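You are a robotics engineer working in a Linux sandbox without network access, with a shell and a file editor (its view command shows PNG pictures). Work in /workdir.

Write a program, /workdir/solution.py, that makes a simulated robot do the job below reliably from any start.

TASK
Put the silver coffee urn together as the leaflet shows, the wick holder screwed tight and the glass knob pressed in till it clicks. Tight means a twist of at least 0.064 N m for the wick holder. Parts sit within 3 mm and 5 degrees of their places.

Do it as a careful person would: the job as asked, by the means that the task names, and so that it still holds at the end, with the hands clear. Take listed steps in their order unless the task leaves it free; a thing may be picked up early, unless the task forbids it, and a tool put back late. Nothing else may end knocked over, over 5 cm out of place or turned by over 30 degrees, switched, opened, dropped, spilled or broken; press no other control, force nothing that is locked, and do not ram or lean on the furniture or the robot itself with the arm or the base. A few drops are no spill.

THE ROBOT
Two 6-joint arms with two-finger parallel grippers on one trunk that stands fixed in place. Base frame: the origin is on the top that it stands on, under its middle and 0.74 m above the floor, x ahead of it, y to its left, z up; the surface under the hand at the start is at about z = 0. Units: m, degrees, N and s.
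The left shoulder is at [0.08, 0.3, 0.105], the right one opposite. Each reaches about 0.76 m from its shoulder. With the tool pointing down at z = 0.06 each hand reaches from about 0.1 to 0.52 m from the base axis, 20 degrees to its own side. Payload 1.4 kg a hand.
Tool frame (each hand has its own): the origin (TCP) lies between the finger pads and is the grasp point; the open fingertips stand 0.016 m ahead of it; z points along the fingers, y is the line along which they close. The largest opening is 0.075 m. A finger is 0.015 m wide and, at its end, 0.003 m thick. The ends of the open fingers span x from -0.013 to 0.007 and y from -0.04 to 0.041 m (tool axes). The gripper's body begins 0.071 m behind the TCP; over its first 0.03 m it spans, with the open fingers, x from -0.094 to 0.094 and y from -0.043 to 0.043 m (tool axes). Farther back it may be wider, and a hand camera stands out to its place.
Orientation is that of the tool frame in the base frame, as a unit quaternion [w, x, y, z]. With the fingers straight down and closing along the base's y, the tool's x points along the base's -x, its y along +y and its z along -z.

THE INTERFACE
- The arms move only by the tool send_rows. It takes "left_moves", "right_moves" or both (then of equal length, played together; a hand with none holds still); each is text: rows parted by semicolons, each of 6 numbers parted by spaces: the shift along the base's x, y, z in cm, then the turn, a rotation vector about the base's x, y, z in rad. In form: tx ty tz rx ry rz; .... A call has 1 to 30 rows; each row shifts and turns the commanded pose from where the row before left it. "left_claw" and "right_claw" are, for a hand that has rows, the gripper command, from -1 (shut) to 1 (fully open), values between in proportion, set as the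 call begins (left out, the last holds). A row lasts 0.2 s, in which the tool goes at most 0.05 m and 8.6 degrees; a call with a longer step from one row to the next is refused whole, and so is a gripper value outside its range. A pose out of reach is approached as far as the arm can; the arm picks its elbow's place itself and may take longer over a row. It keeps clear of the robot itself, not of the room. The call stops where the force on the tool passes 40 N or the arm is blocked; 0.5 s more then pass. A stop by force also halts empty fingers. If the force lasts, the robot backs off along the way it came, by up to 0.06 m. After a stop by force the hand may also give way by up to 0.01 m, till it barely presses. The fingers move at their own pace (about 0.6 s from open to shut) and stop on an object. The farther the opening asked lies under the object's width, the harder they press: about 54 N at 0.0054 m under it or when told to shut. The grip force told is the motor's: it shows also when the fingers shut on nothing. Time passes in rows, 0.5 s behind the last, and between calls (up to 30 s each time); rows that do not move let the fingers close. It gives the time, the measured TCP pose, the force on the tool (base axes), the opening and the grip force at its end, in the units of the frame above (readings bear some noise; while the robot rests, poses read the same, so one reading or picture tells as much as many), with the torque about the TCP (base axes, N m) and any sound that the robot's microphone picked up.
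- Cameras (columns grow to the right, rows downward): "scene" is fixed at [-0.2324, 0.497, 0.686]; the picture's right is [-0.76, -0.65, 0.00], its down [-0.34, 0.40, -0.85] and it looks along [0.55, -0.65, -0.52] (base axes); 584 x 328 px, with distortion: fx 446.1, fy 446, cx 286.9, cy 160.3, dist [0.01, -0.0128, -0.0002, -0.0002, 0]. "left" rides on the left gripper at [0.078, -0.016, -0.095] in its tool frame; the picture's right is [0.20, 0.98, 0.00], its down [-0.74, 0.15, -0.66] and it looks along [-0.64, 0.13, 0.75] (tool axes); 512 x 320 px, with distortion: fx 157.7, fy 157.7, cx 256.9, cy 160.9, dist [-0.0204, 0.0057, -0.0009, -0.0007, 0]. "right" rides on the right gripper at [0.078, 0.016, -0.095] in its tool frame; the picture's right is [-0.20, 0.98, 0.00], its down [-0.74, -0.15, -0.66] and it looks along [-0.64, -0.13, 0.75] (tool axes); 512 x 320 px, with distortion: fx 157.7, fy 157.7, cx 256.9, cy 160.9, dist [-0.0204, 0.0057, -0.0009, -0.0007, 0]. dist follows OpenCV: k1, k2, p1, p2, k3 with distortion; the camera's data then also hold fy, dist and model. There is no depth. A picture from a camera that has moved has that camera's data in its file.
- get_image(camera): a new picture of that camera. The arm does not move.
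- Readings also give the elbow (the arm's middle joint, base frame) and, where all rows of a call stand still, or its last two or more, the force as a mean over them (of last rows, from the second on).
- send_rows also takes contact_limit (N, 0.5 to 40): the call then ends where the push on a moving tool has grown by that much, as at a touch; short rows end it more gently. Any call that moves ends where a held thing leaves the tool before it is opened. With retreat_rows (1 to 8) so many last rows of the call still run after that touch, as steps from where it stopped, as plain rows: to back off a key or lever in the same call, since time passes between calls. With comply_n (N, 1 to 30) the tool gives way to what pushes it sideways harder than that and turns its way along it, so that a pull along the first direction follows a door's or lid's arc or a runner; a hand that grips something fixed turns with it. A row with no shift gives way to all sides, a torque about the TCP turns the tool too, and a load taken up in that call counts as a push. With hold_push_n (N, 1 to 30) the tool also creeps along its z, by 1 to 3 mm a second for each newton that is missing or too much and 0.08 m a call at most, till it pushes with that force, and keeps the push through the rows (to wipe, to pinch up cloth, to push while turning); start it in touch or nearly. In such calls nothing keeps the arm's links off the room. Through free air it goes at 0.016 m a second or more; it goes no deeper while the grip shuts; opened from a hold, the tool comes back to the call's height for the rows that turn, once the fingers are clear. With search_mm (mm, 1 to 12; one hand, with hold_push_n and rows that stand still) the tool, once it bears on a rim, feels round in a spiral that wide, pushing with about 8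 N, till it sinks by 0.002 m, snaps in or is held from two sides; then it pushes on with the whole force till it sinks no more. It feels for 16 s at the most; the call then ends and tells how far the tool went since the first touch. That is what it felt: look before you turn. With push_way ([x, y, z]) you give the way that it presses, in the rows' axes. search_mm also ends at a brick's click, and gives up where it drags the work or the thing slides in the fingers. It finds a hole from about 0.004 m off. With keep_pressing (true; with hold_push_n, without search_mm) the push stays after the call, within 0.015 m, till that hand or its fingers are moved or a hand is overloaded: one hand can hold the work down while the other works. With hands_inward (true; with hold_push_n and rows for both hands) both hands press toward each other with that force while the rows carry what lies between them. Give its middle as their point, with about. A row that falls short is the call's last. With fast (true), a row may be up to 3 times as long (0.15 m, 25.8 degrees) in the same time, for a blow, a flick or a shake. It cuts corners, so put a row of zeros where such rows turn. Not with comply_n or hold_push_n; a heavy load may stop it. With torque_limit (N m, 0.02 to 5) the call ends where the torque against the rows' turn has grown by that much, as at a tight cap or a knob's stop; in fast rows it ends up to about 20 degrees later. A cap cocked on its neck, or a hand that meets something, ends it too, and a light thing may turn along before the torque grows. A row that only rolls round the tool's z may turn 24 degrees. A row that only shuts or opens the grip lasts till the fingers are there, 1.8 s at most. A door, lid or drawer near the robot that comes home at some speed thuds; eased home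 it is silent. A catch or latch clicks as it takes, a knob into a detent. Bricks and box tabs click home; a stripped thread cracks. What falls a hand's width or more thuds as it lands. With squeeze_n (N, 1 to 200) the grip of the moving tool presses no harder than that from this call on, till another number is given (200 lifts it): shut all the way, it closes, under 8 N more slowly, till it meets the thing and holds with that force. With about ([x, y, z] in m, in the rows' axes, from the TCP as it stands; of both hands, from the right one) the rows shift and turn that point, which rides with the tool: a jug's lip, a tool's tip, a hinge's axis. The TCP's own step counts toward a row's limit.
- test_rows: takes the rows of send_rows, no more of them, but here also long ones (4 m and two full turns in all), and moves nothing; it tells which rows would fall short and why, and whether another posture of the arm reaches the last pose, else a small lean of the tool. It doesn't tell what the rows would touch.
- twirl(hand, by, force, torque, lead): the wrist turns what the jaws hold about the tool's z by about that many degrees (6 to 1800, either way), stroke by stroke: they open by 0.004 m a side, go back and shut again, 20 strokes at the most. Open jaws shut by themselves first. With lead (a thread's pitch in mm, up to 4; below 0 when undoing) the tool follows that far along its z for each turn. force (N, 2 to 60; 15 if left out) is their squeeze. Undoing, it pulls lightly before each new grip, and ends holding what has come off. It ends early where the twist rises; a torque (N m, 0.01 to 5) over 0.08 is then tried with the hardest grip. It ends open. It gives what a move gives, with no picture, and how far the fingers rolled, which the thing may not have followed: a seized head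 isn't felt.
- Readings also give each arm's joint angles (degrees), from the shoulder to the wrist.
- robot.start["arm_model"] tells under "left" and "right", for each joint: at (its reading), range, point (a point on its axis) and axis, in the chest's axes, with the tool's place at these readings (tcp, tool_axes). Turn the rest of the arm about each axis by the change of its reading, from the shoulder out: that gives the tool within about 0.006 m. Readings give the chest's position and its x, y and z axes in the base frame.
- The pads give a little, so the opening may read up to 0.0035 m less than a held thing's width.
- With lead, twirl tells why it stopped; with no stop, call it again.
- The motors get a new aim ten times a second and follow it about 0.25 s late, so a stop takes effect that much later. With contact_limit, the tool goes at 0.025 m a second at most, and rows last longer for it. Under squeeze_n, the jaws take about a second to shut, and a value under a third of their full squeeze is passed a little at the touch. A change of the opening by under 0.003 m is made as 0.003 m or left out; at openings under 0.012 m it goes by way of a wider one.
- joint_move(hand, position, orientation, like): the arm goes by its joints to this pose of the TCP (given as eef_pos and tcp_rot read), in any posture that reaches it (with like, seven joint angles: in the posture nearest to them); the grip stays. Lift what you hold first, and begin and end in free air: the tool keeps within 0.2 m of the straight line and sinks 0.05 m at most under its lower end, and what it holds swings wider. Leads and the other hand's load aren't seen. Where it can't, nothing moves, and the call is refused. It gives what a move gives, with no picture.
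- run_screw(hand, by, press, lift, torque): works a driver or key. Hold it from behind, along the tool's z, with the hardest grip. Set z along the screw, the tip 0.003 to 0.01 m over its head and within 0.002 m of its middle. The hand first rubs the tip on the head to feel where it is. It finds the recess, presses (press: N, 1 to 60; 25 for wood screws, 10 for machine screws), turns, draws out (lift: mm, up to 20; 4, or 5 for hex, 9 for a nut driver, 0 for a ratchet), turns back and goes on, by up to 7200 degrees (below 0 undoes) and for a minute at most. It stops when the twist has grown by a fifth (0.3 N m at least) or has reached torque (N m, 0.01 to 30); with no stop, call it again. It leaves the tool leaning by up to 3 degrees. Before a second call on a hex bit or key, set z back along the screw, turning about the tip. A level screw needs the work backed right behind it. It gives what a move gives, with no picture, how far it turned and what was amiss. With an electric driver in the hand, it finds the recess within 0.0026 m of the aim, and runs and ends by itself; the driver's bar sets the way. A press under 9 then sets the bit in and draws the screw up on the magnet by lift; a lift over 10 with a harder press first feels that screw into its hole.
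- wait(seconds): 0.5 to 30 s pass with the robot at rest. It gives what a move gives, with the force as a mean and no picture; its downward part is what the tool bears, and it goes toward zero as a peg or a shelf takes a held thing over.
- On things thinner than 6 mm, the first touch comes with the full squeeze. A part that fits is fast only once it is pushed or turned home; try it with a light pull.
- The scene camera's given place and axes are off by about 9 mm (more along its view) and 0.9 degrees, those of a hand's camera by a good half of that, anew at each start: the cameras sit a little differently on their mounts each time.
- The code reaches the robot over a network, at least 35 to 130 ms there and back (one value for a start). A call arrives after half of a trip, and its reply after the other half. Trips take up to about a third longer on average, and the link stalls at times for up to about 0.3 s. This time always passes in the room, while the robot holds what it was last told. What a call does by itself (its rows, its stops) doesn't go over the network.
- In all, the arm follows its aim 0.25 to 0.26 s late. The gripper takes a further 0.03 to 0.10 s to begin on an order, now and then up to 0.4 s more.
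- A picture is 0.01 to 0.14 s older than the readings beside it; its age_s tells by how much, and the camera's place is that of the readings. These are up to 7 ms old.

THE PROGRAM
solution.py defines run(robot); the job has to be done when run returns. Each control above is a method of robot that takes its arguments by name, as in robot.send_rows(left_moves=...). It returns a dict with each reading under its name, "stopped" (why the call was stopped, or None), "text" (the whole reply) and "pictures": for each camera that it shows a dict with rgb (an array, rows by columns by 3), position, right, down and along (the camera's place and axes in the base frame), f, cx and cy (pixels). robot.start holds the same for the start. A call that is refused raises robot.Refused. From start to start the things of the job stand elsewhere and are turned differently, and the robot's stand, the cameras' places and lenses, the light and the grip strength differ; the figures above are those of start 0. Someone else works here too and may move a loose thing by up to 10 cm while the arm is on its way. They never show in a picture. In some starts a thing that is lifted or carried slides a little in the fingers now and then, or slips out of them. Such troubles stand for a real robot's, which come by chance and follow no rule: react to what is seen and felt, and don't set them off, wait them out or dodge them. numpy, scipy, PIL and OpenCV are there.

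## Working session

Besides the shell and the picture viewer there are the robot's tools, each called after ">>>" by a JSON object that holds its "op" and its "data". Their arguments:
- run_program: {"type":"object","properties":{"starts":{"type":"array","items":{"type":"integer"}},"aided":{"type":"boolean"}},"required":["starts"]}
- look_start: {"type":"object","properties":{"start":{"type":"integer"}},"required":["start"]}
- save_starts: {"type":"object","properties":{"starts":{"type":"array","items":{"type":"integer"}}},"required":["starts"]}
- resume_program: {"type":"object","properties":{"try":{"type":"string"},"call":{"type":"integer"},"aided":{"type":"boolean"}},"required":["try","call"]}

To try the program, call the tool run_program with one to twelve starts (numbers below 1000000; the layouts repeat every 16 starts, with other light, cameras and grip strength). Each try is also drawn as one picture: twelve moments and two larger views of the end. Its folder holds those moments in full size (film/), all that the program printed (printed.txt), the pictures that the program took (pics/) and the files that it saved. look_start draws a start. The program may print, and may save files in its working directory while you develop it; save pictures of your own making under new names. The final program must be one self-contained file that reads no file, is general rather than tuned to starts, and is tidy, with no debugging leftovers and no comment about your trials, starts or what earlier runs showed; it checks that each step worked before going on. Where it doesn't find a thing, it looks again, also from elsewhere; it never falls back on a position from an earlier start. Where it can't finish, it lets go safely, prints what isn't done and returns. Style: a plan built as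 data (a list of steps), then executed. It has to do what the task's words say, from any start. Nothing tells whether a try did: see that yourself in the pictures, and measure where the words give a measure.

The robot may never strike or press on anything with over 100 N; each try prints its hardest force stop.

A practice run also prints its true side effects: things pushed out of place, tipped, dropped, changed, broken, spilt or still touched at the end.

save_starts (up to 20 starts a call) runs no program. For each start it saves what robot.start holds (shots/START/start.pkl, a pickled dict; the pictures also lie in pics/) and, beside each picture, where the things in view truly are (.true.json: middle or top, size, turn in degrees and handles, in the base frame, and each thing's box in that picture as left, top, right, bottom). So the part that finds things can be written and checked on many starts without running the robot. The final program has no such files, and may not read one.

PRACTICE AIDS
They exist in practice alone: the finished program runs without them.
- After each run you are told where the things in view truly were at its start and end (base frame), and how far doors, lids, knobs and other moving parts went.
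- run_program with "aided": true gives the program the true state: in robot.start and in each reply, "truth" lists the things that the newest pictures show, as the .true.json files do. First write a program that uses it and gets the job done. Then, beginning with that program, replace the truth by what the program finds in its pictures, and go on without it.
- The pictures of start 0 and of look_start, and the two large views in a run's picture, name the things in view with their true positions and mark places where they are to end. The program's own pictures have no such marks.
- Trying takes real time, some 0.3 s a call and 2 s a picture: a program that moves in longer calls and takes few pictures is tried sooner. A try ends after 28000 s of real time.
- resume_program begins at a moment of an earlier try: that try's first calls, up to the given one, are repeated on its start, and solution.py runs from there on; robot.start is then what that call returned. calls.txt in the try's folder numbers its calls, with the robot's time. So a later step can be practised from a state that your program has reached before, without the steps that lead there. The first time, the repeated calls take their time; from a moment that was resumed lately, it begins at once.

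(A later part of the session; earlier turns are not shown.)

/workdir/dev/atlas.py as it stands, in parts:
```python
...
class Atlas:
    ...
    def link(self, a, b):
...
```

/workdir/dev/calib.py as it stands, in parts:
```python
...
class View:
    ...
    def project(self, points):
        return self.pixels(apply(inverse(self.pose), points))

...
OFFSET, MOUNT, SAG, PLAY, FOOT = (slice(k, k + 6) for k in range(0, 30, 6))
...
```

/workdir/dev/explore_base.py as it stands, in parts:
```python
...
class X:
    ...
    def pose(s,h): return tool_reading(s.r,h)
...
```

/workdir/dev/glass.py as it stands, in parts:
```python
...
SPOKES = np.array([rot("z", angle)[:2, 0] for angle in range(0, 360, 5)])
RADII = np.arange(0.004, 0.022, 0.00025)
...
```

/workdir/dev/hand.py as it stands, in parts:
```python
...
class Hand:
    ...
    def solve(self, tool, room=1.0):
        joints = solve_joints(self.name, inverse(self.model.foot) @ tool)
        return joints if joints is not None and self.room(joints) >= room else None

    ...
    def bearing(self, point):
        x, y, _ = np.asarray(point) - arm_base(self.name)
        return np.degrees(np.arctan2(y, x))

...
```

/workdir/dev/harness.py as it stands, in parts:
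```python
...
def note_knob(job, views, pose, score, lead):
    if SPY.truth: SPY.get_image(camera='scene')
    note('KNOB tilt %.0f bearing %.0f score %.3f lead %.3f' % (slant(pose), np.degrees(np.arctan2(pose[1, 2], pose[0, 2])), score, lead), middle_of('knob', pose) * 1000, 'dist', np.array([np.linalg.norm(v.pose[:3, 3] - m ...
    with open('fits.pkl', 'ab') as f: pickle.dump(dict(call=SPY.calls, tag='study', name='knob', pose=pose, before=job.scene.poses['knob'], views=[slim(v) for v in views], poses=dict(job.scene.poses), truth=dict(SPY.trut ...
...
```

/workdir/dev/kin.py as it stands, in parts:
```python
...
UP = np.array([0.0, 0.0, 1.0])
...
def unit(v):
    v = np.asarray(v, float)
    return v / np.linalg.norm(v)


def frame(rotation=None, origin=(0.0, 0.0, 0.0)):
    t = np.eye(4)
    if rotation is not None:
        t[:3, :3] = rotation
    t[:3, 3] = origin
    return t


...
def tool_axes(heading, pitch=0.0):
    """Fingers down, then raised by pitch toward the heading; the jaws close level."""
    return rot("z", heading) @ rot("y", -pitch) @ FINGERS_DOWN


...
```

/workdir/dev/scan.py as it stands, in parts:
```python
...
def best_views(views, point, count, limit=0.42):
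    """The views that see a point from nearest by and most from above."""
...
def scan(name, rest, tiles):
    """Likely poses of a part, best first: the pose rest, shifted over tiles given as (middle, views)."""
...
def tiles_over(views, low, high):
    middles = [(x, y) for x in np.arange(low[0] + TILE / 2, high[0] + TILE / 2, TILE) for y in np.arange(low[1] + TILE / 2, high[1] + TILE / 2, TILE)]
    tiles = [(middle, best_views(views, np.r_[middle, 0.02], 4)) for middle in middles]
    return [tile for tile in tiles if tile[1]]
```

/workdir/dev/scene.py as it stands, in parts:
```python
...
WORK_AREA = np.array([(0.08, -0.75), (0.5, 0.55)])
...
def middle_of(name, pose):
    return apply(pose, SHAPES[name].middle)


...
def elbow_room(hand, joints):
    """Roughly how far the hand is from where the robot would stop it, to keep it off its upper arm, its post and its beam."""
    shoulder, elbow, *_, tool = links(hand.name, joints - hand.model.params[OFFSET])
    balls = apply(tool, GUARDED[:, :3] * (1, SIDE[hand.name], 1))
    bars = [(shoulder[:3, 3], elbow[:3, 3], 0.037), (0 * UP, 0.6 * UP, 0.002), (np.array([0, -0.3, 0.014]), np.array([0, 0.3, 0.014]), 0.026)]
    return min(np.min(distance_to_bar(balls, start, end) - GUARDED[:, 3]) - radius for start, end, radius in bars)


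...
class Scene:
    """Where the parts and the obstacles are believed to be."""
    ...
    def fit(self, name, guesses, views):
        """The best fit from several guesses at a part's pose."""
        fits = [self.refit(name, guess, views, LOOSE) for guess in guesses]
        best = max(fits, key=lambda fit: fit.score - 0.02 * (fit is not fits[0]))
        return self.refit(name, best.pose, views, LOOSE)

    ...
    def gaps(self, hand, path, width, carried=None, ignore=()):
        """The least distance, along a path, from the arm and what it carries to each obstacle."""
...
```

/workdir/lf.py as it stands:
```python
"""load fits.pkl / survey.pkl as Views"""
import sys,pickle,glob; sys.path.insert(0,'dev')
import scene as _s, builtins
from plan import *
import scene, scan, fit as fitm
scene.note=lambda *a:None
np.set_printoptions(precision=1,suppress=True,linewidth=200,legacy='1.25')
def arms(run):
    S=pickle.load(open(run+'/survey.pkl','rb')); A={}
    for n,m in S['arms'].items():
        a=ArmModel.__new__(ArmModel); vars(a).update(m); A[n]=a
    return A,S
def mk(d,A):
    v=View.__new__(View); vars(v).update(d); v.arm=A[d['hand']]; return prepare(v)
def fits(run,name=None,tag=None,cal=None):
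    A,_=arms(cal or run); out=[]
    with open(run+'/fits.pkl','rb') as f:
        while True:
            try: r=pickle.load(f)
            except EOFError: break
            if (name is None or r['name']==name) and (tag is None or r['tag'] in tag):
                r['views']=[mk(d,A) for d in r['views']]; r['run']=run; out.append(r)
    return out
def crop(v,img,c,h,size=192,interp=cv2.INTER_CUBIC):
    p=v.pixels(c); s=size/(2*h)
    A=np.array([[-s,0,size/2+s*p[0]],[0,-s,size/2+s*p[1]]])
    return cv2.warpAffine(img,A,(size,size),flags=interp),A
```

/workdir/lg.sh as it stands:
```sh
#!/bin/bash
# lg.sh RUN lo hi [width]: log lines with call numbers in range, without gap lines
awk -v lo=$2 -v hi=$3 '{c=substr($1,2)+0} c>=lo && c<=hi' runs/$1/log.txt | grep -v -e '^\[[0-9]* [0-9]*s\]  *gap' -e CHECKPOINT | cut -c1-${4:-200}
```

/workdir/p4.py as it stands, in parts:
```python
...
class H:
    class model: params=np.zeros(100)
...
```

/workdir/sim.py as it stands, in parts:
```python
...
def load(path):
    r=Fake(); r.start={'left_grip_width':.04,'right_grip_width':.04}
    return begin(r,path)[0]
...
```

```bash
cd /workdir; for r in runs/025_*; do echo "== $r"; grep -e TROUBLE -e '!!' -e KNOB -e TRIAL -e WATCH $r/log.txt | grep -v "heard" | cut -c1-175 | sed -e 's/KNOB tilt/K/; s/bearing/b/; s/score/s/; s/true@[0-9]*//' -e 's/\] \[[^]]*\] dist/] dist/' | head -16; done | cut -c1-170
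```

```text
== runs/025_start80
[870 892s] K 0 b 0 s 0.938 lead 0.034 [ 309.3 -564.4 17.9] dist [139.5 62.6 64.4 62.5 63. ]  [ 291. -571. 22.] yaw 28.0 tilt 0
[987 944s] TRIAL tumbled
[1018 966s] K 54 b 50 s 0.901 lead 0.045 [ 317.9 -131.9 19.5] dist [ 62.1 63. 63.9 64.4 138.6]  [ 316. -140. 22.] yaw 150.0 tilt 53
[1042 1005s] TRIAL stood up
[1076 1030s] K 0 b 0 s 0.931 lead 0.023 [290.7 -94.1 19.4] dist [ 63. 62.5 63.9 63.1 137.7]  [ 290. -101. 22.] yaw 147.0 tilt 0
[1099 1072s] TRIAL tumbled
[1167 1110s] K 90 b 0 s 0.879 lead 0.042 [ 334.2 -190.8 18.8] dist [137.1 61.3 87.8 65.4 130.7]  [ 331. -199. 21.] yaw 91.0 tilt 90
[1238 1171s] TRIAL stood up
[1269 1194s] K 54 b 130 s 0.930 lead 0.032 [288.5 -96.4 20.4] dist [ 63.3 64.4 64.6 63.3 138.6]  [ 287. -103. 22.] yaw -149.0 tilt 53
[1325 1257s] K 0 b 0 s 0.937 lead 0.024 [286.9 -97.1 19.2] dist [139.7 63.8 63.9 62.7 62.8]  [ 286. -104. 22.] yaw 116.0 tilt 0
== runs/025_start83
[724 890s] K 0 b 0 s 0.920 lead 0.020 [ 319.5 -159.6 20. ] dist [ 63.3 63.4 63.5 62.6 138.2]  [ 328. -161. 22.] yaw 34.0 tilt 0
[746 930s] TRIAL tumbled
[861 1031s] TROUBLE trial the knob is not to be seen
[902 1069s] K 54 b -10 s 0.927 lead 0.037 [ 269.9 -131.9 21.5] dist [ 64.3 63.4 63.5 62.7 138.4]  [ 279. -133. 22.] yaw 90.0 tilt 53
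[927 1109s] TRIAL stood up
[962 1138s] K 0 b 0 s 0.935 lead 0.020 [ 301.8 -155.4 20.2] dist [ 63.3 62.8 63.3 63.7 138.1]  [ 310. -157. 22.] yaw 136.0 tilt 0
[986 1181s] TRIAL tumbled
[1027 1214s] K 54 b 30 s 0.884 lead 0.046 [ 298.4 -210.4 21. ] dist [ 63.5 64.7 63.2 63.4 138.6]  [ 307. -211. 22.] yaw 111.0 tilt 53
[1034 1221s] TROUBLE place knob the knob is not where it was
[1069 1250s] K 54 b 30 s 0.890 lead 0.050 [ 298.4 -211.1 21.2] dist [ 64. 64.1 63.3 63.5 138.3]  [ 307. -211. 22.] yaw 111.0 tilt 53
[1128 1314s] K 0 b 0 s 0.913 lead 0.019 [ 295.6 -140.8 20.2] dist [137.6 62.6 62.7 63.1 62.1]  [ 304. -142. 22.] yaw 109.0 tilt 0
== runs/025_start85
[544 575s] TROUBLE place spreader the spreader is not where it was
[752 739s] K 0 b 0 s 0.919 lead 0.027 [ 300.5 -215. 18.3] dist [ 73. 62.8 62.6 62.7 136.8]  [ 297. -218. 22.] yaw 38.0 tilt 0
[777 779s] TRIAL tumbled
[833 812s] K 90 b -40 s 0.912 lead 0.024 [292. -97.1 18.5] dist [ 65. 65.5 64.1 62.8 140.2]  [ 289. -100. 22.] yaw 44.0 tilt 90
[868 857s] TRIAL stood up
[905 886s] K 0 b 0 s 0.890 lead 0.011 [ 314.6 -131.2 17.9] dist [ 62.5 61.9 61.7 61.9 136.7]  [ 311. -134. 22.] yaw 122.0 tilt 0
[935 928s] TRIAL tumbled
[978 958s] K 90 b -150 s 0.875 lead 0.015 [ 374.1 -151.1 17.4] dist [139. 61.8 86.6 71.7 65.6]  [ 371. -154. 22.] yaw 116.0 tilt 90
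[1004 998s] TRIAL tumbled
[1041 1025s] K 54 b -160 s 0.898 lead 0.013 [ 313.6 -137.2 18.5] dist [133.1 58.4 57.9 59.7 62.6]  [ 310. -140. 22.] yaw 112.0 tilt 53
[1101 1088s] K 0 b 0 s 0.893 lead 0.015 [ 313.4 -134.2 18.2] dist [136.5 62.4 62.8 61.3 60.8]  [ 310. -137. 22.] yaw 134.0 tilt 0
== runs/025_start86
[721 739s] K 90 b 0 s 0.792 lead 0.028 [ 437.3 -175.  6.6] dist [166. 73.9 85.2 86.8 86.6]  [ 430. -177. 14.] yaw -91.0 tilt 90
[746 787s] TRIAL stood up
[777 810s] K 54 b 130 s 0.891 lead 0.021 [ 286.1 -116.9 17.1] dist [ 64.6 65. 65.1 65.3 108.4]  [ 278. -118. 22.] yaw -29.0 tilt 53
[803 851s] TRIAL tumbled
[836 875s] K 126 b 80 s 0.909 lead 0.017 [ 255.1 -196.7 17.4] dist [ 64. 64.5 63.5 62.3 107.3]  [ 247. -198. 22.] yaw 58.0 tilt 127
[867 921s] TRIAL stood up
[900 946s] K 54 b 130 s 0.894 lead 0.021 [ 287.9 -117.3 17.4] dist [ 63.4 64.7 63.8 63.8 108.6]  [ 279. -119. 22.] yaw -26.0 tilt 53
[925 987s] TRIAL stood up
[956 1009s] K 0 b 0 s 0.914 lead 0.024 [ 312.3 -175.4 15.4] dist [110.8 63.4 64.2 63.6 62.1]  [ 304. -178. 22.] yaw -128.0 tilt 0
== runs/025_start89
[487 544s] WATCH lid [345. -83.4 20.7] [278.5 -93.4 23.1] 0.82
[801 793s] K 0 b 0 s 0.887 lead 0.022 [ 250.3 -260.9 18. ] dist [ 73.9 63.5 61.9 61.6 136.1]  [ 258. -262. 22.] yaw -178.0 tilt 0
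[806 802s] TROUBLE trial the knob is not where it was
[846 832s] K 0 b 0 s 0.888 lead 0.028 [ 250. -260.8 18. ] dist [137.8 63.6 62.5 60.8 73.4]  [ 258. -262. 22.] yaw -178.0 tilt 0
[872 875s] TRIAL tumbled
[917 910s] K 54 b -170 s 0.897 lead 0.002 [ 314.9 -171.2 16.2] dist [140.4 62.6 64.6 65.1 66.9]  [ 323. -173. 22.] yaw 136.0 tilt 53
[942 948s] TRIAL stood up
[982 980s] K 0 b 0 s 0.915 lead 0.023 [ 320.2 -173. 16. ] dist [ 63.1 64.2 63.3 64.1 139.3]  [ 329. -174. 22.] yaw 163.0 tilt 0
[1004 1022s] TRIAL tumbled
[1044 1052s] K 90 b -40 s 0.932 lead 0.033 [ 283. -220.3 17.3] dist [139.9 63.5 63.2 63.4 63.7]  [ 292. -222. 21.] yaw 49.0 tilt 90
[1142 1142s] K 0 b 0 s 0.890 lead 0.024 [ 320.6 -172.9 15.7] dist [ 63.9 64.9 62.9 63.2 138.6]  [ 329. -174. 22.] yaw 100.0 tilt 0
== runs/025_start90
[299 417s]  !! None {'right hand out of reach, approached as far as the arm can': "row 3 (row 3: the arm would meet the robot's body; short by 0.004 m and 2.0 degrees)"} 
[299 417s] TROUBLE place stand the right arm has stopped: out of reach
[443 611s] TROUBLE place stem the right hand can't get a look at the stem
[444 611s] TROUBLE place stem the right hand can't get a look at the stem
[445 611s] TROUBLE place stem the right hand can't get a look at the stem
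[446 611s] TROUBLE place stem the right hand can't get a look at the stem
[447 611s] TROUBLE place stem the right hand can't get a look at the stem
[448 611s] TROUBLE place stem the right hand can't get a look at the stem
== runs/025_start92
[754 785s] K 0 b 0 s 0.908 lead 0.000 [ 124.1 -226.2 12.2] dist [165. 138.2 162.9 163.4 164.5]  [ 127. -226. 14.] yaw -125.0 tilt 53
[821 795s]  !! None {'right hand out of reach, approached as far as the arm can': "row 3 (row 3: the arm would meet the robot's body; short by 0.004 m and 2.0 degrees)"} 
[821 795s] TROUBLE trial the right arm has stopped: out of reach
[889 823s]  !! None {'right hand out of reach, approached as far as the arm can': "row 2 (row 2: the arm would meet the robot's body; short by 0.008 m and 4.0 degrees)"} 
[889 823s] TROUBLE trial the right arm has stopped: out of reach
[958 847s] K 0 b 0 s 0.916 lead 0.000 [ 124.3 -226.3 11.4] dist [165.7 138.6 164.1 165.6 165.9]  [ 127. -226. 14.] yaw -125.0 tilt 53
[1003 902s] TRIAL tumbled
[1048 938s] K 180 b 0 s 0.881 lead 0.018 [ 275.7 -129.9 18.3] dist [ 63. 62.4 60.7 62.1 136.2]  [ 278. -131. 22.] yaw -1.0 tilt 180
[1074 990s] TRIAL tumbled
[1125 1029s] K 90 b 140 s 0.907 lead 0.038 [249.6 -65.1 17.6] dist [ 62.9 62.1 70.4 85.3 162.1]  [252. -66. 21.] yaw -131.0 tilt 90
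[1219 1117s] K 0 b 0 s 0.900 lead 0.031 [ 324.7 -141.4 16.2] dist [139.4 61.2 60.7 60.9 62.9]  [ 327. -142. 22.] yaw -94.0 tilt 0
== runs/025_start93
[770 790s] K 0 b 0 s 0.937 lead 0.026 [ 270. -227.2 18.8] dist [139. 64. 89.2 88.2 88.9]  [ 272. -230. 22.] yaw -38.0 tilt 0
[793 828s] TRIAL tumbled
[834 860s] K 90 b 150 s 0.893 lead 0.007 [192.7 -67.6 20.3] dist [ 64.8 62.9 62.8 61.3 138.1]  [195. -70. 21.] yaw -119.0 tilt 90
[882 913s] TRIAL stood up
[915 938s] K 126 b 110 s 0.891 lead 0.004 [ 270.7 -208.5 20.1] dist [ 74.2 88.7 64. 63. 138.2]  [ 274. -211. 22.] yaw -49.0 tilt 162
[935 980s] TRIAL tumbled
[978 1012s] K 90 b -100 s 0.939 lead 0.029 [ 278. -231.1 19.3] dist [138.4 63.5 88.1 89.1 87.3]  [ 281. -234. 21.] yaw 162.0 tilt 90
[1003 1055s] TRIAL tumbled
[1034 1079s] K 180 b 0 s 0.905 lead 0.009 [186.6 -70.1 20.4] dist [138.3 62.1 61.8 61.9 63.3]  [189. -72. 22.] yaw 117.0 tilt 180
[1100 1149s] K 90 b -50 s 0.885 lead 0.010 [ 237.8 -134.5 19.1] dist [ 64.2 64.8 64.7 63.4 139.5]  [ 240. -137. 21.] yaw -137.0 tilt 90
[1169 1221s] K 0 b 0 s 0.917 lead 0.023 [ 254.8 -140.7 19.1] dist [137.2 62.9 61.5 62.5 61.7]  [ 257. -143. 22.] yaw -36.0 tilt 0
```

```bash
cd /workdir && ./lg.sh 025_start90 285 303 220; grep -E '^(29[5-9]|30[01]) ' runs/025_start90/moves.txt | cut -c1-150; ./lg.sh 025_start92 754 890 220 | head -12;  grep -E '^(7[5-9].|8[0-9].) ' runs/025_start92/moves.txt | cut -c1-120 | head; ls runs/025_start90/ck*
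```

```text
[289 393s] held stand score 0.47 [47.] at [ 5.2 -33.7 61.7] tilt 172.1 moved [-0. -0.2 0.5] [-0.4 0.1 0.1] 
[289 393s] base plinth score 0.61 [61.] at [ 237.2 -338.7 -4.4] tilt 1.0 moved [-0.6 1.2 -0.2] [-0.1 -0.4 0. ] true@289 [ 225. -343. 7.] yaw 86.0 tilt 0
[292 398s] held stand score 0.50 [50.] at [ 4.7 -33.9 62. ] tilt 170.7 moved [-0.4 -0.1 0.4] [-0. 1.4 0.1] 
[292 398s] base plinth score 0.66 [66.] at [ 237.2 -339. -4.5] tilt 1.2 moved [ 0.1 -0.4 -0.1] [-0.2 -0.2 -0. ] true@292 [ 225. -343. 7.] yaw 86.0 tilt 0
[299 417s]  !! None {'right hand out of reach, approached as far as the arm can': "row 3 (row 3: the arm would meet the robot's body; short by 0.004 m and 2.0 degrees)"} 
[299 417s] TROUBLE place stand the right arm has stopped: out of reach
[300 417s]   true@300 [ 225. -343. 40.] yaw -159.0 tilt 2
[303 419s] placing stand 2.45 tilt 0 [ 248.6 -129.8 4.6] [ 50.4 -1.6 118.9 53.4 -2.8 -7.9]
295 right rows 11 {} tcp [ 234.1 -303.1   73.8] lag [-0.9  1.6 -1. ] F [1.3, -0.8, -1.2] T [0.08, 0.02, 0.0] w 0.006 52.3
296 right rows 11 {} tcp [ 233.7 -303.2   73.1] lag [-1.1  1.4 -1.5] F [-2.8, -1.6, -3.3] T [0.08, -0.06, -0.03] w 0.006 53.0
297 right rows 12 {} tcp [ 233.5 -303.6   68.7] lag [-1.3  1.1 -1. ] F [0.4, -0.4, -1.2] T [0.03, 0.03, -0.02] w 0.006 53.1
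298 right rows 12 {} tcp [ 234.4 -305.9   65.4] lag [-0.3 -1.   1.2] F [-0.7, 0.6, -1.5] T [0.07, -0.03, -0.02] w 0.006 52.6
299 right rows 12 {} tcp [ 234.8 -306.    65.2] lag [ 0. -1.  6.] F [-0.7, 1.1, 3.4] T [0.12, -0.19, -0.02] w 0.006 52.8
301 right rows 1 {} tcp [ 234.8 -306.    65.2] lag [ 0. -0.  0.] F [-0.3, -0.1, 2.6] T [0.14, -0.1, -0.04] w 0.006 53.3
[754 785s] KNOB tilt 0 bearing 0 score 0.908 lead 0.000 [ 124.1 -226.2 12.2] dist [165. 138.2 162.9 163.4 164.5] true@754 [ 127. -226. 14.] yaw -125.0 tilt 53
[755 785s] grasp knob right 26.6 pitch -35 [ 85.1 8.1 137.7 66.6 -14.1 20.7]
[821 795s]  !! None {'right hand out of reach, approached as far as the arm can': "row 3 (row 3: the arm would meet the robot's body; short by 0.004 m and 2.0 degrees)"} 
[821 795s] TROUBLE trial the right arm has stopped: out of reach
[845 807s] inspect knob score 0.77 [40. 62.] at [ 123.7 -226.3 -4.6] tilt 0.0 moved [-0.4 -0. -3.3] [-0. 0. -0.] true@845 [ 127. -226. 14.] yaw -125.0 tilt 53
[889 823s]  !! None {'right hand out of reach, approached as far as the arm can': "row 2 (row 2: the arm would meet the robot's body; short by 0.008 m and 4.0 degrees)"} 
[889 823s] TROUBLE trial the right arm has stopped: out of reach
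752 right rows 5 {'right_claw': 1.0} tcp [ 146.8 -181.1   57.5] lag [-1.3 -1.5  0.2] F [-2.1, -2.3, -0.2] T [0.06, 0.04,
820 right rows 5 {'right_claw': 0.08266666666666689} tcp [ 131.7 -200.1   77. ] lag [ 0.5  1.1 -0. ] F [2.0, 3.8, 1.7] T
821 right rows 3 {'right_claw': 0.08266666666666689} tcp [ 125.4 -216.9   69. ] lag [2.8 4.1 0.7] F [-0.5, 2.5, 1.7] T [
822 right rows 1 {} tcp [ 125.2 -216.9   68.9] lag [-0.2  0.1 -0.1] F [0.6, 0.3, 0.7] T [0.04, -0.03, 0.0] w 0.0411 0.2
823 right rows 1 {'right_claw': 0.30933333333333324} tcp [ 127.1 -216.2   69.1] lag [2.1 0.8 0.2] F [0.6, -0.7, 1.2] T [
824 right rows 4 {} tcp [ 126.5 -219.3   92.3] lag [-0.5 -2.8 -1.6] F [1.0, 1.0, -1.2] T [0.02, -0.05, 0.06] w 0.049 0.1
836 right rows 7 {'right_claw': 0.08266666666666689} tcp [ 122.  -228.4  117. ] lag [-2.  -2.1  0.1] F [-1.3, 1.0, 0.1] 
843 right rows 8 {'right_claw': 0.08266666666666689} tcp [ 153.3 -217.3  106.5] lag [-1.4 -3.7 -0.7] F [-2.4, -0.3, -0.8
844 right rows 7 {'right_claw': 0.08266666666666689} tcp [ 142.4 -221.7   78.5] lag [-0.7 -2.1  3. ] F [2.0, 2.8, 1.8] T
854 right rows 5 {'right_claw': 1.0} tcp [ 146.2 -239.5   78.3] lag [-0.7 -1.8  1.7] F [0.3, 1.9, 0.3] T [0.05, 0.01, -0
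runs/025_start90/ck_135.pkl
runs/025_start90/ck_186.pkl
runs/025_start90/ck_241.pkl
runs/025_start90/ck_300.pkl
runs/025_start90/ck_383.pkl
runs/025_start90/ck_435.pkl
runs/025_start90/ck_444.pkl
runs/025_start90/ck_445.pkl
runs/025_start90/ck_446.pkl
runs/025_start90/ck_447.pkl
runs/025_start90/ck_448.pkl
runs/025_start90/ck_449.pkl
runs/025_start90/ck_82.pkl
```

```bash
cd /workdir && cat > t1.py <<'EOF'
from sim import *
job=load('runs/025_start90/ck_443.pkl'); s=job.scene; print(s.leaflet.round(3)*1000, s.table, middle_of('stem',s.poses['stem'])*1000)
hand=job.link.hands['right']; top=middle_of('stem',s.poses['stem'])+0.027*UP
for turn,pitch in ((-40,20),(0,20),(40,20),(0,40)):
    tool=frame(tool_axes(hand.bearing(top)+turn,pitch),top)@frame(None,-0.05*UP); q=hand.solve(tool,3)
    print(turn,pitch,q, None if q is None else s.gaps(hand,[q],.02)*1000)
EOF
python3 t1.py; ./lg.sh 025_start85 535 560 200;  ./lg.sh 025_start83 740 905 200 | head -30
```

```text
[540 568s] grasp spreader right 13 pitch 20 [ 62.5 -29. 150.4 40.2 -27.8 -50.2]
[544 575s] hover spreader score 0.06 [6.] at [ 196.2 -161.3 7. ] tilt 13.0 moved [ 0.1 -0. 0.1] [ 0. -0. 0.] true@544 [ 145. -184. 7.] yaw -121.0 tilt 0
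[544 575s] TROUBLE place spreader the spreader is not where it was
[545 575s]   true@545 [ 145. -184. 7.] yaw -121.0 tilt 0
[558 584s] inspect spreader score 0.07 [7. 7.] at [ 197.6 -156.7 3.9] tilt 15.1 moved [ 1.4 4.5 -3.1] [ 0.7 -2.2 1.2] true@558 [ 145. -184. 7.] yaw -121.0 tilt 0
[558 584s] search spreader False [0.57, 0.58, 0.71, 0.36, 0.18] 1.0 0.71 [ 147.6 -181.2 0.4] 0.9
[746 930s] TRIAL tumbled
[754 937s] inspect knob score 0.23 [11. 25.] at [ 260.1 -128.5 9.1] tilt 60.0 moved [ 0.7 -0.3 -1.9] [ 0. 0. -0.] true@754 [ 279. -133. 22.] yaw 90.0 tilt 53
[754 937s] search knob False [0.37, 0.16, 0.1, 0.1, 0.06] 1.0 0.37 [ 269.9 -132.1 8.1] 0.0
[754 937s] search knob True [0.37, 0.16, 0.1, 0.1, 0.06, 0.04, 0.07] 1.0 0.37 [ 269.9 -132.1 8.1] 0.0
[769 948s] search knob False [0.14, 0.14, 0.13, 0.15, 0.15] 0.65 0.15 [ 490.3 -123.4 -3.2] 0.0
[769 948s] search knob True [0.14, 0.14, 0.13, 0.15, 0.15, 0.18, 0.11, 0.13, 0.15, 0.08, 0.02] 0.92 0.17 [266.8 35.5 0.7] 0.0
[814 986s] search knob False [0.22, 0.2, 0.21, 0.19, 0.2] 0.71 0.21 [ 466.5 -437.9 -4.7] 0.0
[814 986s] search knob True [0.22, 0.2, 0.21, 0.19, 0.2, 0.17, 0.1, 0.11, 0.1, 0.12, 0.14, 0.13, 0.21, 0.15, 0.11] 0.71 0.21 [ 466.5 -437.9 -4.7] 0.0
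[831 1003s] search knob False [0.21, 0.21, 0.21, 0.19, 0.03] 0.71 0.21 [ 466.5 -437.9 -4.7] 0.0
[831 1003s] search knob True [0.21, 0.21, 0.21, 0.19, 0.03, 0.15, 0.14, 0.12, 0.13, 0.2, 0.16, 0.01, 0.15, 0.13, 0.14] 0.71 0.21 [ 466.5 -437.9 -4.7] 0.0
[861 1031s] search knob False [0.21, 0.21, 0.22, 0.21, 0.2] 0.71 0.24 [285.6 126. -2.9] 0.0
[861 1031s] search knob True [0.21, 0.21, 0.22, 0.21, 0.2, 0.2, 0.17, 0.11, 0.17, 0.15, 0.1, 0.15, 0.12, 0.11, 0.13] 0.71 0.24 [285.6 126. -2.9] 0.0
[861 1031s] TROUBLE trial the knob is not to be seen
[871 1044s] inspect knob score 0.22 [10. 27.] at [ 260.4 -127.4 7.7] tilt 60.0 moved [ 1. 0.7 -3.4] [ 0. -0. -0.] true@871 [ 279. -133. 22.] yaw 90.0 tilt 53
[871 1044s] search knob False [0.43, 0.22, 0.08, 0.1, 0.07] 1.0 0.43 [ 270. -131.8 7.8] 0.0
[871 1044s] search knob True [0.43, 0.22, 0.08, 0.1, 0.07, 0.07, 0.02, 0.05] 1.0 0.43 [ 270. -131.8 7.8] 0.0
[879 1050s] inspect knob score 0.43 [36. 23.] at [ 269.4 -131.9 8.3] tilt 0.0 moved [-0.6 -0.1 0.5] [-0. 0. 0.] true@879 [ 279. -133. 22.] yaw 90.0 tilt 53
[879 1050s] search knob False [0.43, 0.22, 0.09, 0.1, 0.08] 1.0 0.43 [ 269.4 -131.9 8.3] 0.0
[879 1050s] search knob True [0.43, 0.22, 0.09, 0.1, 0.08, 0.07, 0.06] 1.0 0.43 [ 269.4 -131.9 8.3] 0.0
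[902 1069s] KNOB tilt 54 bearing -10 score 0.927 lead 0.037 [ 269.9 -131.9 21.5] dist [ 64.3 63.4 63.5 62.7 138.4] true@902 [ 279. -133. 22.] yaw 90.0 tilt 53Traceback (most recent call last):
  File "/workdir/t1.py", line 2, in <module>
    job=load('runs/025_start90/ck_443.pkl'); s=job.scene; print(s.leaflet.round(3)*1000, s.table, middle_of('stem',s.poses['stem'])*1000)
  File "/workdir/sim.py", line 17, in load
    return begin(r,path)[0]
           ~~~~~^^^^^^^^
  File "/workdir/dev/harness.py", line 79, in begin
    state = pickle.load(open(path, 'rb')); SPY.calls = state['calls']; SPY.truth = state['truth']
                        ~~~~^^^^^^^^^^^^
FileNotFoundError: [Errno 2] No such file or directory: 'runs/025_start90/ck_443.pkl'
```

```bash
cd /workdir && sed -i 's/ck_443/ck_444/' t1.py && python3 t1.py; cat > t2.py <<'EOF'
from sim import *
import re
for run,calls in (('023_start70',(1471,1508,2042,2522,2555,3087,3129)),('025_start90',(297,298,299)),('025_start92',(820,821,889))):
    job,_=load(sorted(__import__('glob').glob(f'runs/{run}/ck_*'))[0]),0
    with open(f'runs/{run}/calls.pkl','rb') as f:
        while True:
            try: r=pickle.load(f)
            except EOFError: break
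            if r['call'] in calls:
                h=job.link.hands[r['hand']]; o=h.model.params[OFFSET]
                print(run,r['call'],r['aim'],'aim %.1f reached %.1f'%(1000*elbow_room(h,r['aim']+o),1000*elbow_room(h,r['motors']+o)))
EOF
python3 t2.py; cat dev/grip.py; grep -n "class View" -A32 dev/calib.py
```

```text
[[-844. -141.  517.  363.]
 [ 164. -986.    0. -602.]
 [-164.  986.   -0.  161.]
 [   0.    0. 1000. -276.]] -0.003913720314684014 [ 599.6 -176.1    3.1]
-40 20 None None
0 20 None None
40 20 None None
0 40 [13.1 30.6 84.6 24.3 -0.2 -0. ] [ 60.   60.   60.   60.   58.2 -73.7  60.   60.   60.   60.   44.3  60.   60.   60.   60.   44.1]
023_start70 1471 [-47.8 -63.1 167.3  17.8 -11.1  -3.7] aim -1.5 reached -6.4
023_start70 1508 [-63.2 -48.9 158.4  22.1  15.   17.9] aim 21.6 reached 40.4
023_start70 2042 [-62.8 -49.2 158.2  23.   14.5  18.4] aim 20.8 reached 39.8
023_start70 2522 [-57.4 -53.9 159.7  20.7  -2.6  -7.4] aim -4.8 reached -5.6
023_start70 2555 [-58.2 -48.8 160.4  16.4   0.3   6.4] aim 13.5 reached 39.6
023_start70 3087 [-63.3 -49.4 158.   23.2  15.2  18.7] aim 21.3 reached 33.6
023_start70 3129 [-63.1 -48.8 159.3  21.8  14.8  18.3] aim 21.3 reached 42.1
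025_start90 297 [ -0.3 -20.1 132.6  61.4  -2.4   3.5] aim 14.7 reached 14.0
025_start90 298 [ -0.3 -19.9 133.6  60.2  -2.4   3.5] aim 12.9 reached 14.2
025_start90 299 [ -0.3 -19.6 134.6  58.9  -2.4   3.5] aim 11.0 reached 14.3
025_start92 820 [ 82.9  -4.4 129.6  77.  -17.4  17. ] aim 13.4 reached 14.3
025_start92 821 [ 85.2   1.  132.5  78.7 -15.4  21. ] aim 9.2 reached 10.1
025_start92 889 [ 72.5 -13.8 134.   67.9  -6.8  29.9] aim 21.8 reached 18.0
from calib import *  #DEV

# ------------------------------------------------------------ gripper shape
FINGER_SECTIONS = np.array([[16, -6, 6, 2.5], [8, -12, 7, 3], [-10, -22, 7, 5.5], [-52, -60, 9, 22], [-72, -85, 10, 24]]) / 1000
PALM = np.array([[x, y, z] for x, y in ((-0.094, -0.045), (-0.094, 0.045), (0.012, -0.045), (0.012, 0.045), (0.029, -0.033), (0.029, 0.033))
                 for z in (-0.071, -0.101)])


def finger_corners(width, side):
    """Corners of the finger's cross-sections, from the tip up, in the tool's frame."""
    return np.array([[[x, side * (width / 2 + y), z] for x in (far, near) for y in (0, thick)]
                     for z, far, near, thick in FINGER_SECTIONS])


def gripper_mask(view):
    mask, to_camera = np.zeros(view.rgb.shape[:2], np.uint8), inverse(view.arm.mount)
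    solids = [PALM] + [corners[k:k + 2].reshape(-1, 3) for corners in (finger_corners(view.width, -1), finger_corners(view.width, 1))
                       for k in range(len(FINGER_SECTIONS) - 1)]
    for solid in solids:
        cv2.fillConvexPoly(mask, cv2.convexHull(np.int32(16 * view.pixels(apply(to_camera, solid)))), 1, shift=4)
    return cv2.dilate(mask, cv2.getStructuringElement(cv2.MORPH_ELLIPSE, (7, 7))) > 0
9:class View:
10-    """A hand camera's picture, with the motors' state at the time."""
11-
12-    def __init__(self, picture, arm, motors, flank, load, width):
13-        self.rgb = np.ascontiguousarray(picture["rgb"])
14-        self.size = np.array(self.rgb.shape[1::-1])
15-        self.focal = np.array([picture["f"], picture.get("fy", picture["f"])], float)
16-        self.middle = np.array([picture["cx"], picture["cy"]], float) - 0.5
17-        self.dist = np.array(picture.get("dist", np.zeros(5)), float)
18-        self.arm, self.motors, self.flank, self.width = arm, motors, flank, width
19-        self.torques = gravity_torques(arm.name, motors, load)
20-        self.slack = np.zeros(6)
21-        self.hidden = np.zeros(self.rgb.shape[:2], bool)
22-        self.place()
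23-
24-    def place(self):
25-        self.joints = self.motors + self.arm.bend(self.torques, self.flank) + self.slack
26-        self.tool = self.arm.foot @ forward(self.arm.name, self.joints)
27-        self.pose = self.tool @ self.arm.mount
28-
29-    def pixels(self, points):
30-        """Pixels of points given in the camera's frame; far outside the picture if behind it."""
31-        depth = np.maximum(points[..., 2], 1e-3)
32-        x, y = np.clip(points[..., 0] / depth, -9, 9), np.clip(points[..., 1] / depth, -9, 9)
33-        k1, k2, p1, p2, k3 = self.dist
34-        r2 = np.minimum(x * x + y * y, 4.5)
35-        radial = 1 + r2 * (k1 + r2 * (k2 + r2 * k3))
36-        u = x * radial + 2 * p1 * x * y + p2 * (r2 + 2 * x * x)
37-        v = y * radial + p1 * (r2 + 2 * y * y) + 2 * p2 * x * y
38-        return np.stack([u, v], -1) * self.focal + self.middle
39-
40-    def project(self, points):
41-        return self.pixels(apply(inverse(self.pose), points))
```

```bash
cd /workdir && sed -i "s/print(run,r\['call'\],r\['aim'\]/print(run,r['call'],r['aim'],r['motors'],forward(h.name,r['motors'])[:3,3]*1000/" t2.py && python3 t2.py | head -7; grep -E '^(150[5-9]|1471) ' runs/023_start70/moves.txt | cut -c1-130; ./lg.sh 025_start90 0 85 170 | grep -v "^\[[0-9]* [0-9]*s\]  *\(urn\|held\)" | head -34
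```

```text
023_start70 1471 [-47.8 -63.1 167.3  17.8 -11.1  -3.7] [-58.3 -53.2 158.3  22.5  -1.6  -6.2] [178.1 108.9  75.9] aim -1.5 reached -6.4
023_start70 1508 [-63.2 -48.9 158.4  22.1  15.   17.9] [-66.9 -42.2 156.7  20.   21.6  23.1] [191.6 106.3  60.2] aim 21.6 reached 40.4
023_start70 2042 [-62.8 -49.2 158.2  23.   14.5  18.4] [-65.9 -42.2 155.8  21.8  20.9  24.1] [191.9 109.3  61.3] aim 20.8 reached 39.8
023_start70 2522 [-57.4 -53.9 159.7  20.7  -2.6  -7.4] [-58.8 -52.3 158.3  22.1  -1.7  -7.9] [177.8 107.6  74.3] aim -4.8 reached -5.6
023_start70 2555 [-58.2 -48.8 160.4  16.4   0.3   6.4] [-64.6 -40.4 156.4  18.4  16.2  20.3] [189.9  99.9  56.4] aim 13.5 reached 39.6
023_start70 3087 [-63.3 -49.4 158.   23.2  15.2  18.7] [-65.4 -45.5 156.5  22.3  19.2  22.4] [189.4 110.6  66.4] aim 21.3 reached 33.6
023_start70 3129 [-63.1 -48.8 159.3  21.8  14.8  18.3] [-67.  -40.4 156.4  20.3  22.1  25. ] [191.2 107.   54.9] aim 21.3 reached 42.1
1471 left rows 2 {'left_claw': 1.0} tcp [183.4 104.3  79.1] lag [ -4.9 -12.   16.4] F [-0.7, -1.7, 1.6] T [0.0, 0.02, 0.02] w 0.07
1508 left rows 3 {'left_claw': 1.0} tcp [195.5 101.1  63.2] lag [ 4.7 -8.9 -3.5] F [0.0, -2.8, 1.6] T [-0.02, -0.01, 0.03] w 0.074
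[82 78s] search plinth False [0.65, 0.65, 0.65, 0.31, 0.3] 1.0 0.65 [ 237.3 -338.9 -3.9] 1.4
[82 78s] search pot False [0.64, 0.27, 0.2, 0.22, 0.15] 1.0 0.64 [341.6 -81.8 3.1] 0.9
[82 78s] search stand False [0.6, 0.6, 0.28, 0.24, 0.21] 1.0 0.6 [230.2 -44.3 4.9] 0.7
[82 78s] search lid False [0.79, 0.32, 0.25, 0.25, 0.26] 1.0 0.79 [ 360.4 -483.7 3.4] 1.0
[82 78s] search basket False [0.71, 0.28, 0.23, 0.22, 0.16] 1.0 0.71 [ 244.5 -475.2 5.1] 1.0
[82 78s] search spreader False [0.72, 0.36, 0.26, 0.32, 0.32] 1.0 0.72 [ 260.3 -562.5 4.6] 3.1
[82 78s] search burner False [0.61, 0.61, 0.6, 0.6, 0.15] 1.0 0.61 [ 214.7 -150.6 5.2] 1.1
[82 78s] search stem False [0.35, 0.39, 0.31, 0.27, 0.23] 1.0 0.38 [ 479.4 -168.9 7.4] 4.8
[82 78s] search wick holder False [0.72, 0.72, 0.16, 0.21] 1.0 0.72 [ 343.1 -159.4 3.1] 1.4
[82 78s] search knob False [0.64, 0.6, 0.41, 0.34, 0.2] 1.0 0.66 [ 257.7 -641.8 2.7] 0.0
[82 78s]  plinth [ 237.4 -338.9 3.1] tilt 1.4 true@82 [ 224. -343. 7.] yaw 86.0 tilt 0
[82 78s]  pot [342.2 -81.8 46.4] tilt 0.9 true@82 [329. -70. 52.] yaw -173.0 tilt 0
[82 78s]  stand [230.5 -44.3 35.9] tilt 0.7 true@82 [220. -48. 39.] yaw -83.0 tilt 0
[82 78s]  lid [ 360.7 -483.6 19.8] tilt 1.0 true@82 [ 346. -489. 25.] yaw 115.0 tilt 0
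[82 78s]  basket [ 244.7 -475. 21.1] tilt 1.0 true@82 [ 230. -479. 24.] yaw 5.0 tilt 0
[82 78s]  spreader [ 260.5 -562.8 11. ] tilt 3.1 true@82 [ 245. -567. 15.] yaw -90.0 tilt 0
[82 78s]  burner [ 215. -150.5 20.2] tilt 1.1 true@82 [ 204. -154. 23.] yaw -139.0 tilt 0
[82 78s]  stem [ 483.1 -169. 52.3] tilt 4.8 true@82 [ 371. -654. 53.] yaw 105.0 tilt 0
[82 78s]  wick holder [ 343.4 -159.3 13.6] tilt 1.4 true@82 [ 332. -164. 19.] yaw 79.0 tilt 0
[82 78s]  knob [ 257.7 -641.8 16.2] tilt 0.0 true@54 [ 241. -645. 22.] yaw -98.0 tilt 0
```

```bash
cd /workdir && cat > t3.py <<'EOF'
from lf import *
ims=[]
for run in ('runs/025_start90','runs/021_start42'):
    A,S=arms(run); views=[mk(d,A) for d in S['views']]; p=np.array([.387,-.650,.004]) if '90' in run else S['poses']['stem'][:3,3]
    sc=Scene(); near=best_views(views,p+.045*UP,5,.5); f=sc.fit('stem',[frame(None,p)],near); print(run,len(near),f.score,f.pose[:3,3]*1000,f.merits/(f.sizes+1),[round(np.linalg.norm(v.pose[:3,3]-p),2) for v in near])
    tiles=[t for t in tiles_over(views,*WORK_AREA) if np.linalg.norm(t[0]-p[:2])<.08]; print([(np.round(t[0],2).tolist(),len(t[1])) for t in tiles])
    print([(round(s,3),q[:3,3]*1000) for s,q in scan('stem',frame(None,p*UP),tiles)])
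    print([(round(s,3),q[:3,3]*1000) for s,q in scan('stem',frame(None,p*UP),tiles_over(views,*WORK_AREA))[:12]])
    near=best_views(views,p+.045*UP,3,5)
    ims.append(np.hstack([v.rgb[::-1,::-1] for v in near]))
cv2.imwrite('v/a.png',np.vstack(ims)[...,::-1])
EOF
python3 t3.py
```

```text
runs/025_start90 3 0.6069197129787053 [ 387.9 -649.5    3.9] [0.6 0.7 0.6] [0.37, 0.39, 0.44]
[([0.34, -0.64], 2)]Traceback (most recent call last):
  File "/workdir/t3.py", line 7, in <module>
    print([(round(s,3),q[:3,3]*1000) for s,q in scan('stem',frame(None,p*UP),tiles)])
                                                ~~~~^^^^^^^^^^^^^^^^^^^^^^^^^^^^^^^
TypeError: 'module' object is not callable. Did you mean: 'scan.scan(...)'?
```

View /workdir/v/a.png

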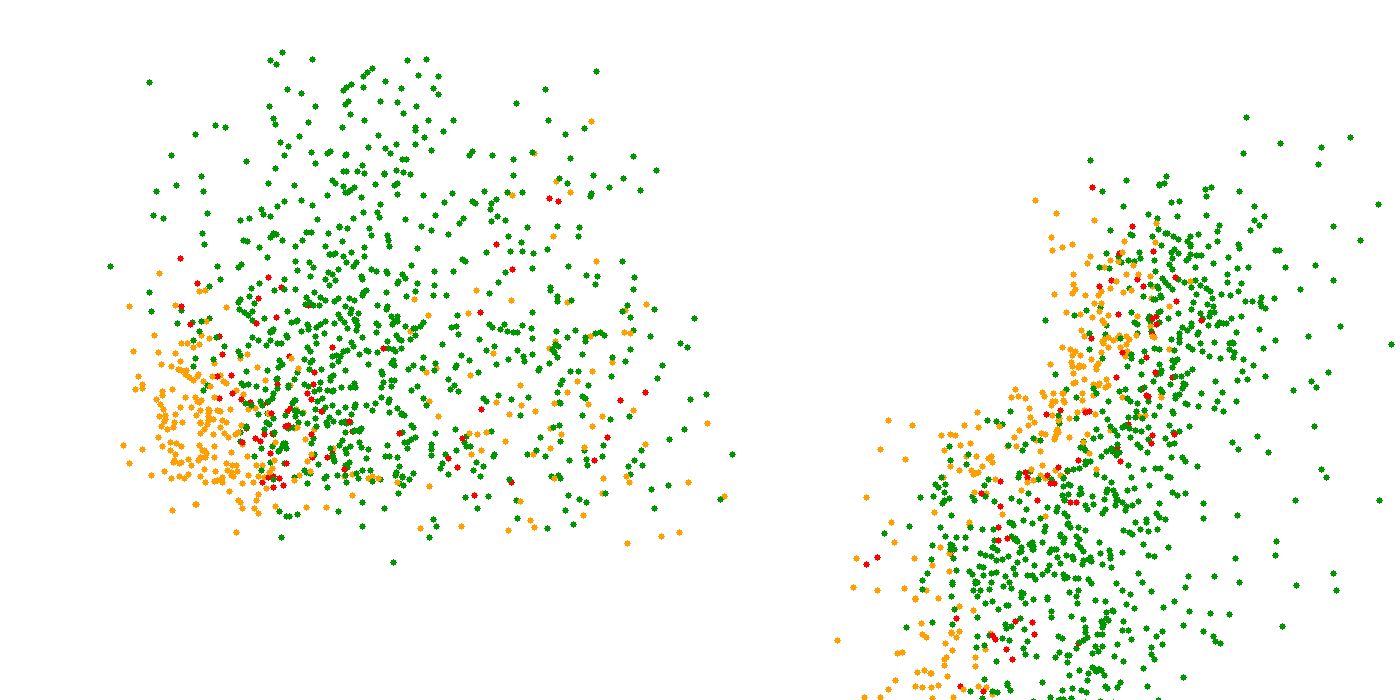

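```bash
cd /workdir && cat > k8.py <<'EOF'
"""hue of the knob against its ground"""
from lf import *
import glob
for run in sorted(glob.glob('runs/025_*')):
    out=[]
    for r in fits(run,'knob',('study',))[:1]+fits(run,'knob',('inspect',))[-1:]:
        m=middle_of('knob',r['pose']); row=[]
        for v in r['views'][:3]:
            sight=m-v.pose[:3,3]; a=unit(np.cross(sight,v.pose[:3,1])); ax=np.array([a,np.cross(unit(sight),a)])
            px=v.project(m+RADII[:,None]*(SPOKES@ax)[:,None]).astype(np.float32); rgb=cv2.remap(v.rgb.astype(np.float32),px,None,cv2.INTER_LINEAR); hue=rgb/(rgb.sum(2,keepdims=True)+30); c=hue[...,2]-hue[...,0]
            row.append('%3.0f|%3.0f..%3.0f'%(100*np.median(c[:,:16]),*(100*np.percentile(np.median(c[:,52:60],1),(10,90)))))
        out.append('  '.join(row))
    print(run[-2:],' || '.join(out))
EOF
python3 k8.py
```

```text
80   2|-17..-15    7|-11.. -6    8|-11.. -6 ||  16| -6.. -2   12| -9.. -2
83   6|-12.. -6    7|-13.. -7    9|-12.. -6 ||  16| -6.. -2   12|-10.. -2
85   7|-10.. -6    8|-10.. -5    9|-10.. -4 ||  12| -9.. -2   17| -6.. -2
86   7|-13..-11    9|-11.. -8   11|-13.. -5 ||  11|-13.. -5   16| -9.. -3
89   3|-16.. -5    1|-16..-12    2|-16.. -9 ||  16|-14.. -5   11|-16.. -6
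90 
92   6|-16..-15    7|-16..-15    8|-15..-14 ||  17|-16.. -5   11|-13.. -5
93   1|-18..-16    8|-13.. -6   11|-12.. -7 ||   4|-11.. -3   11|-13.. -3
```

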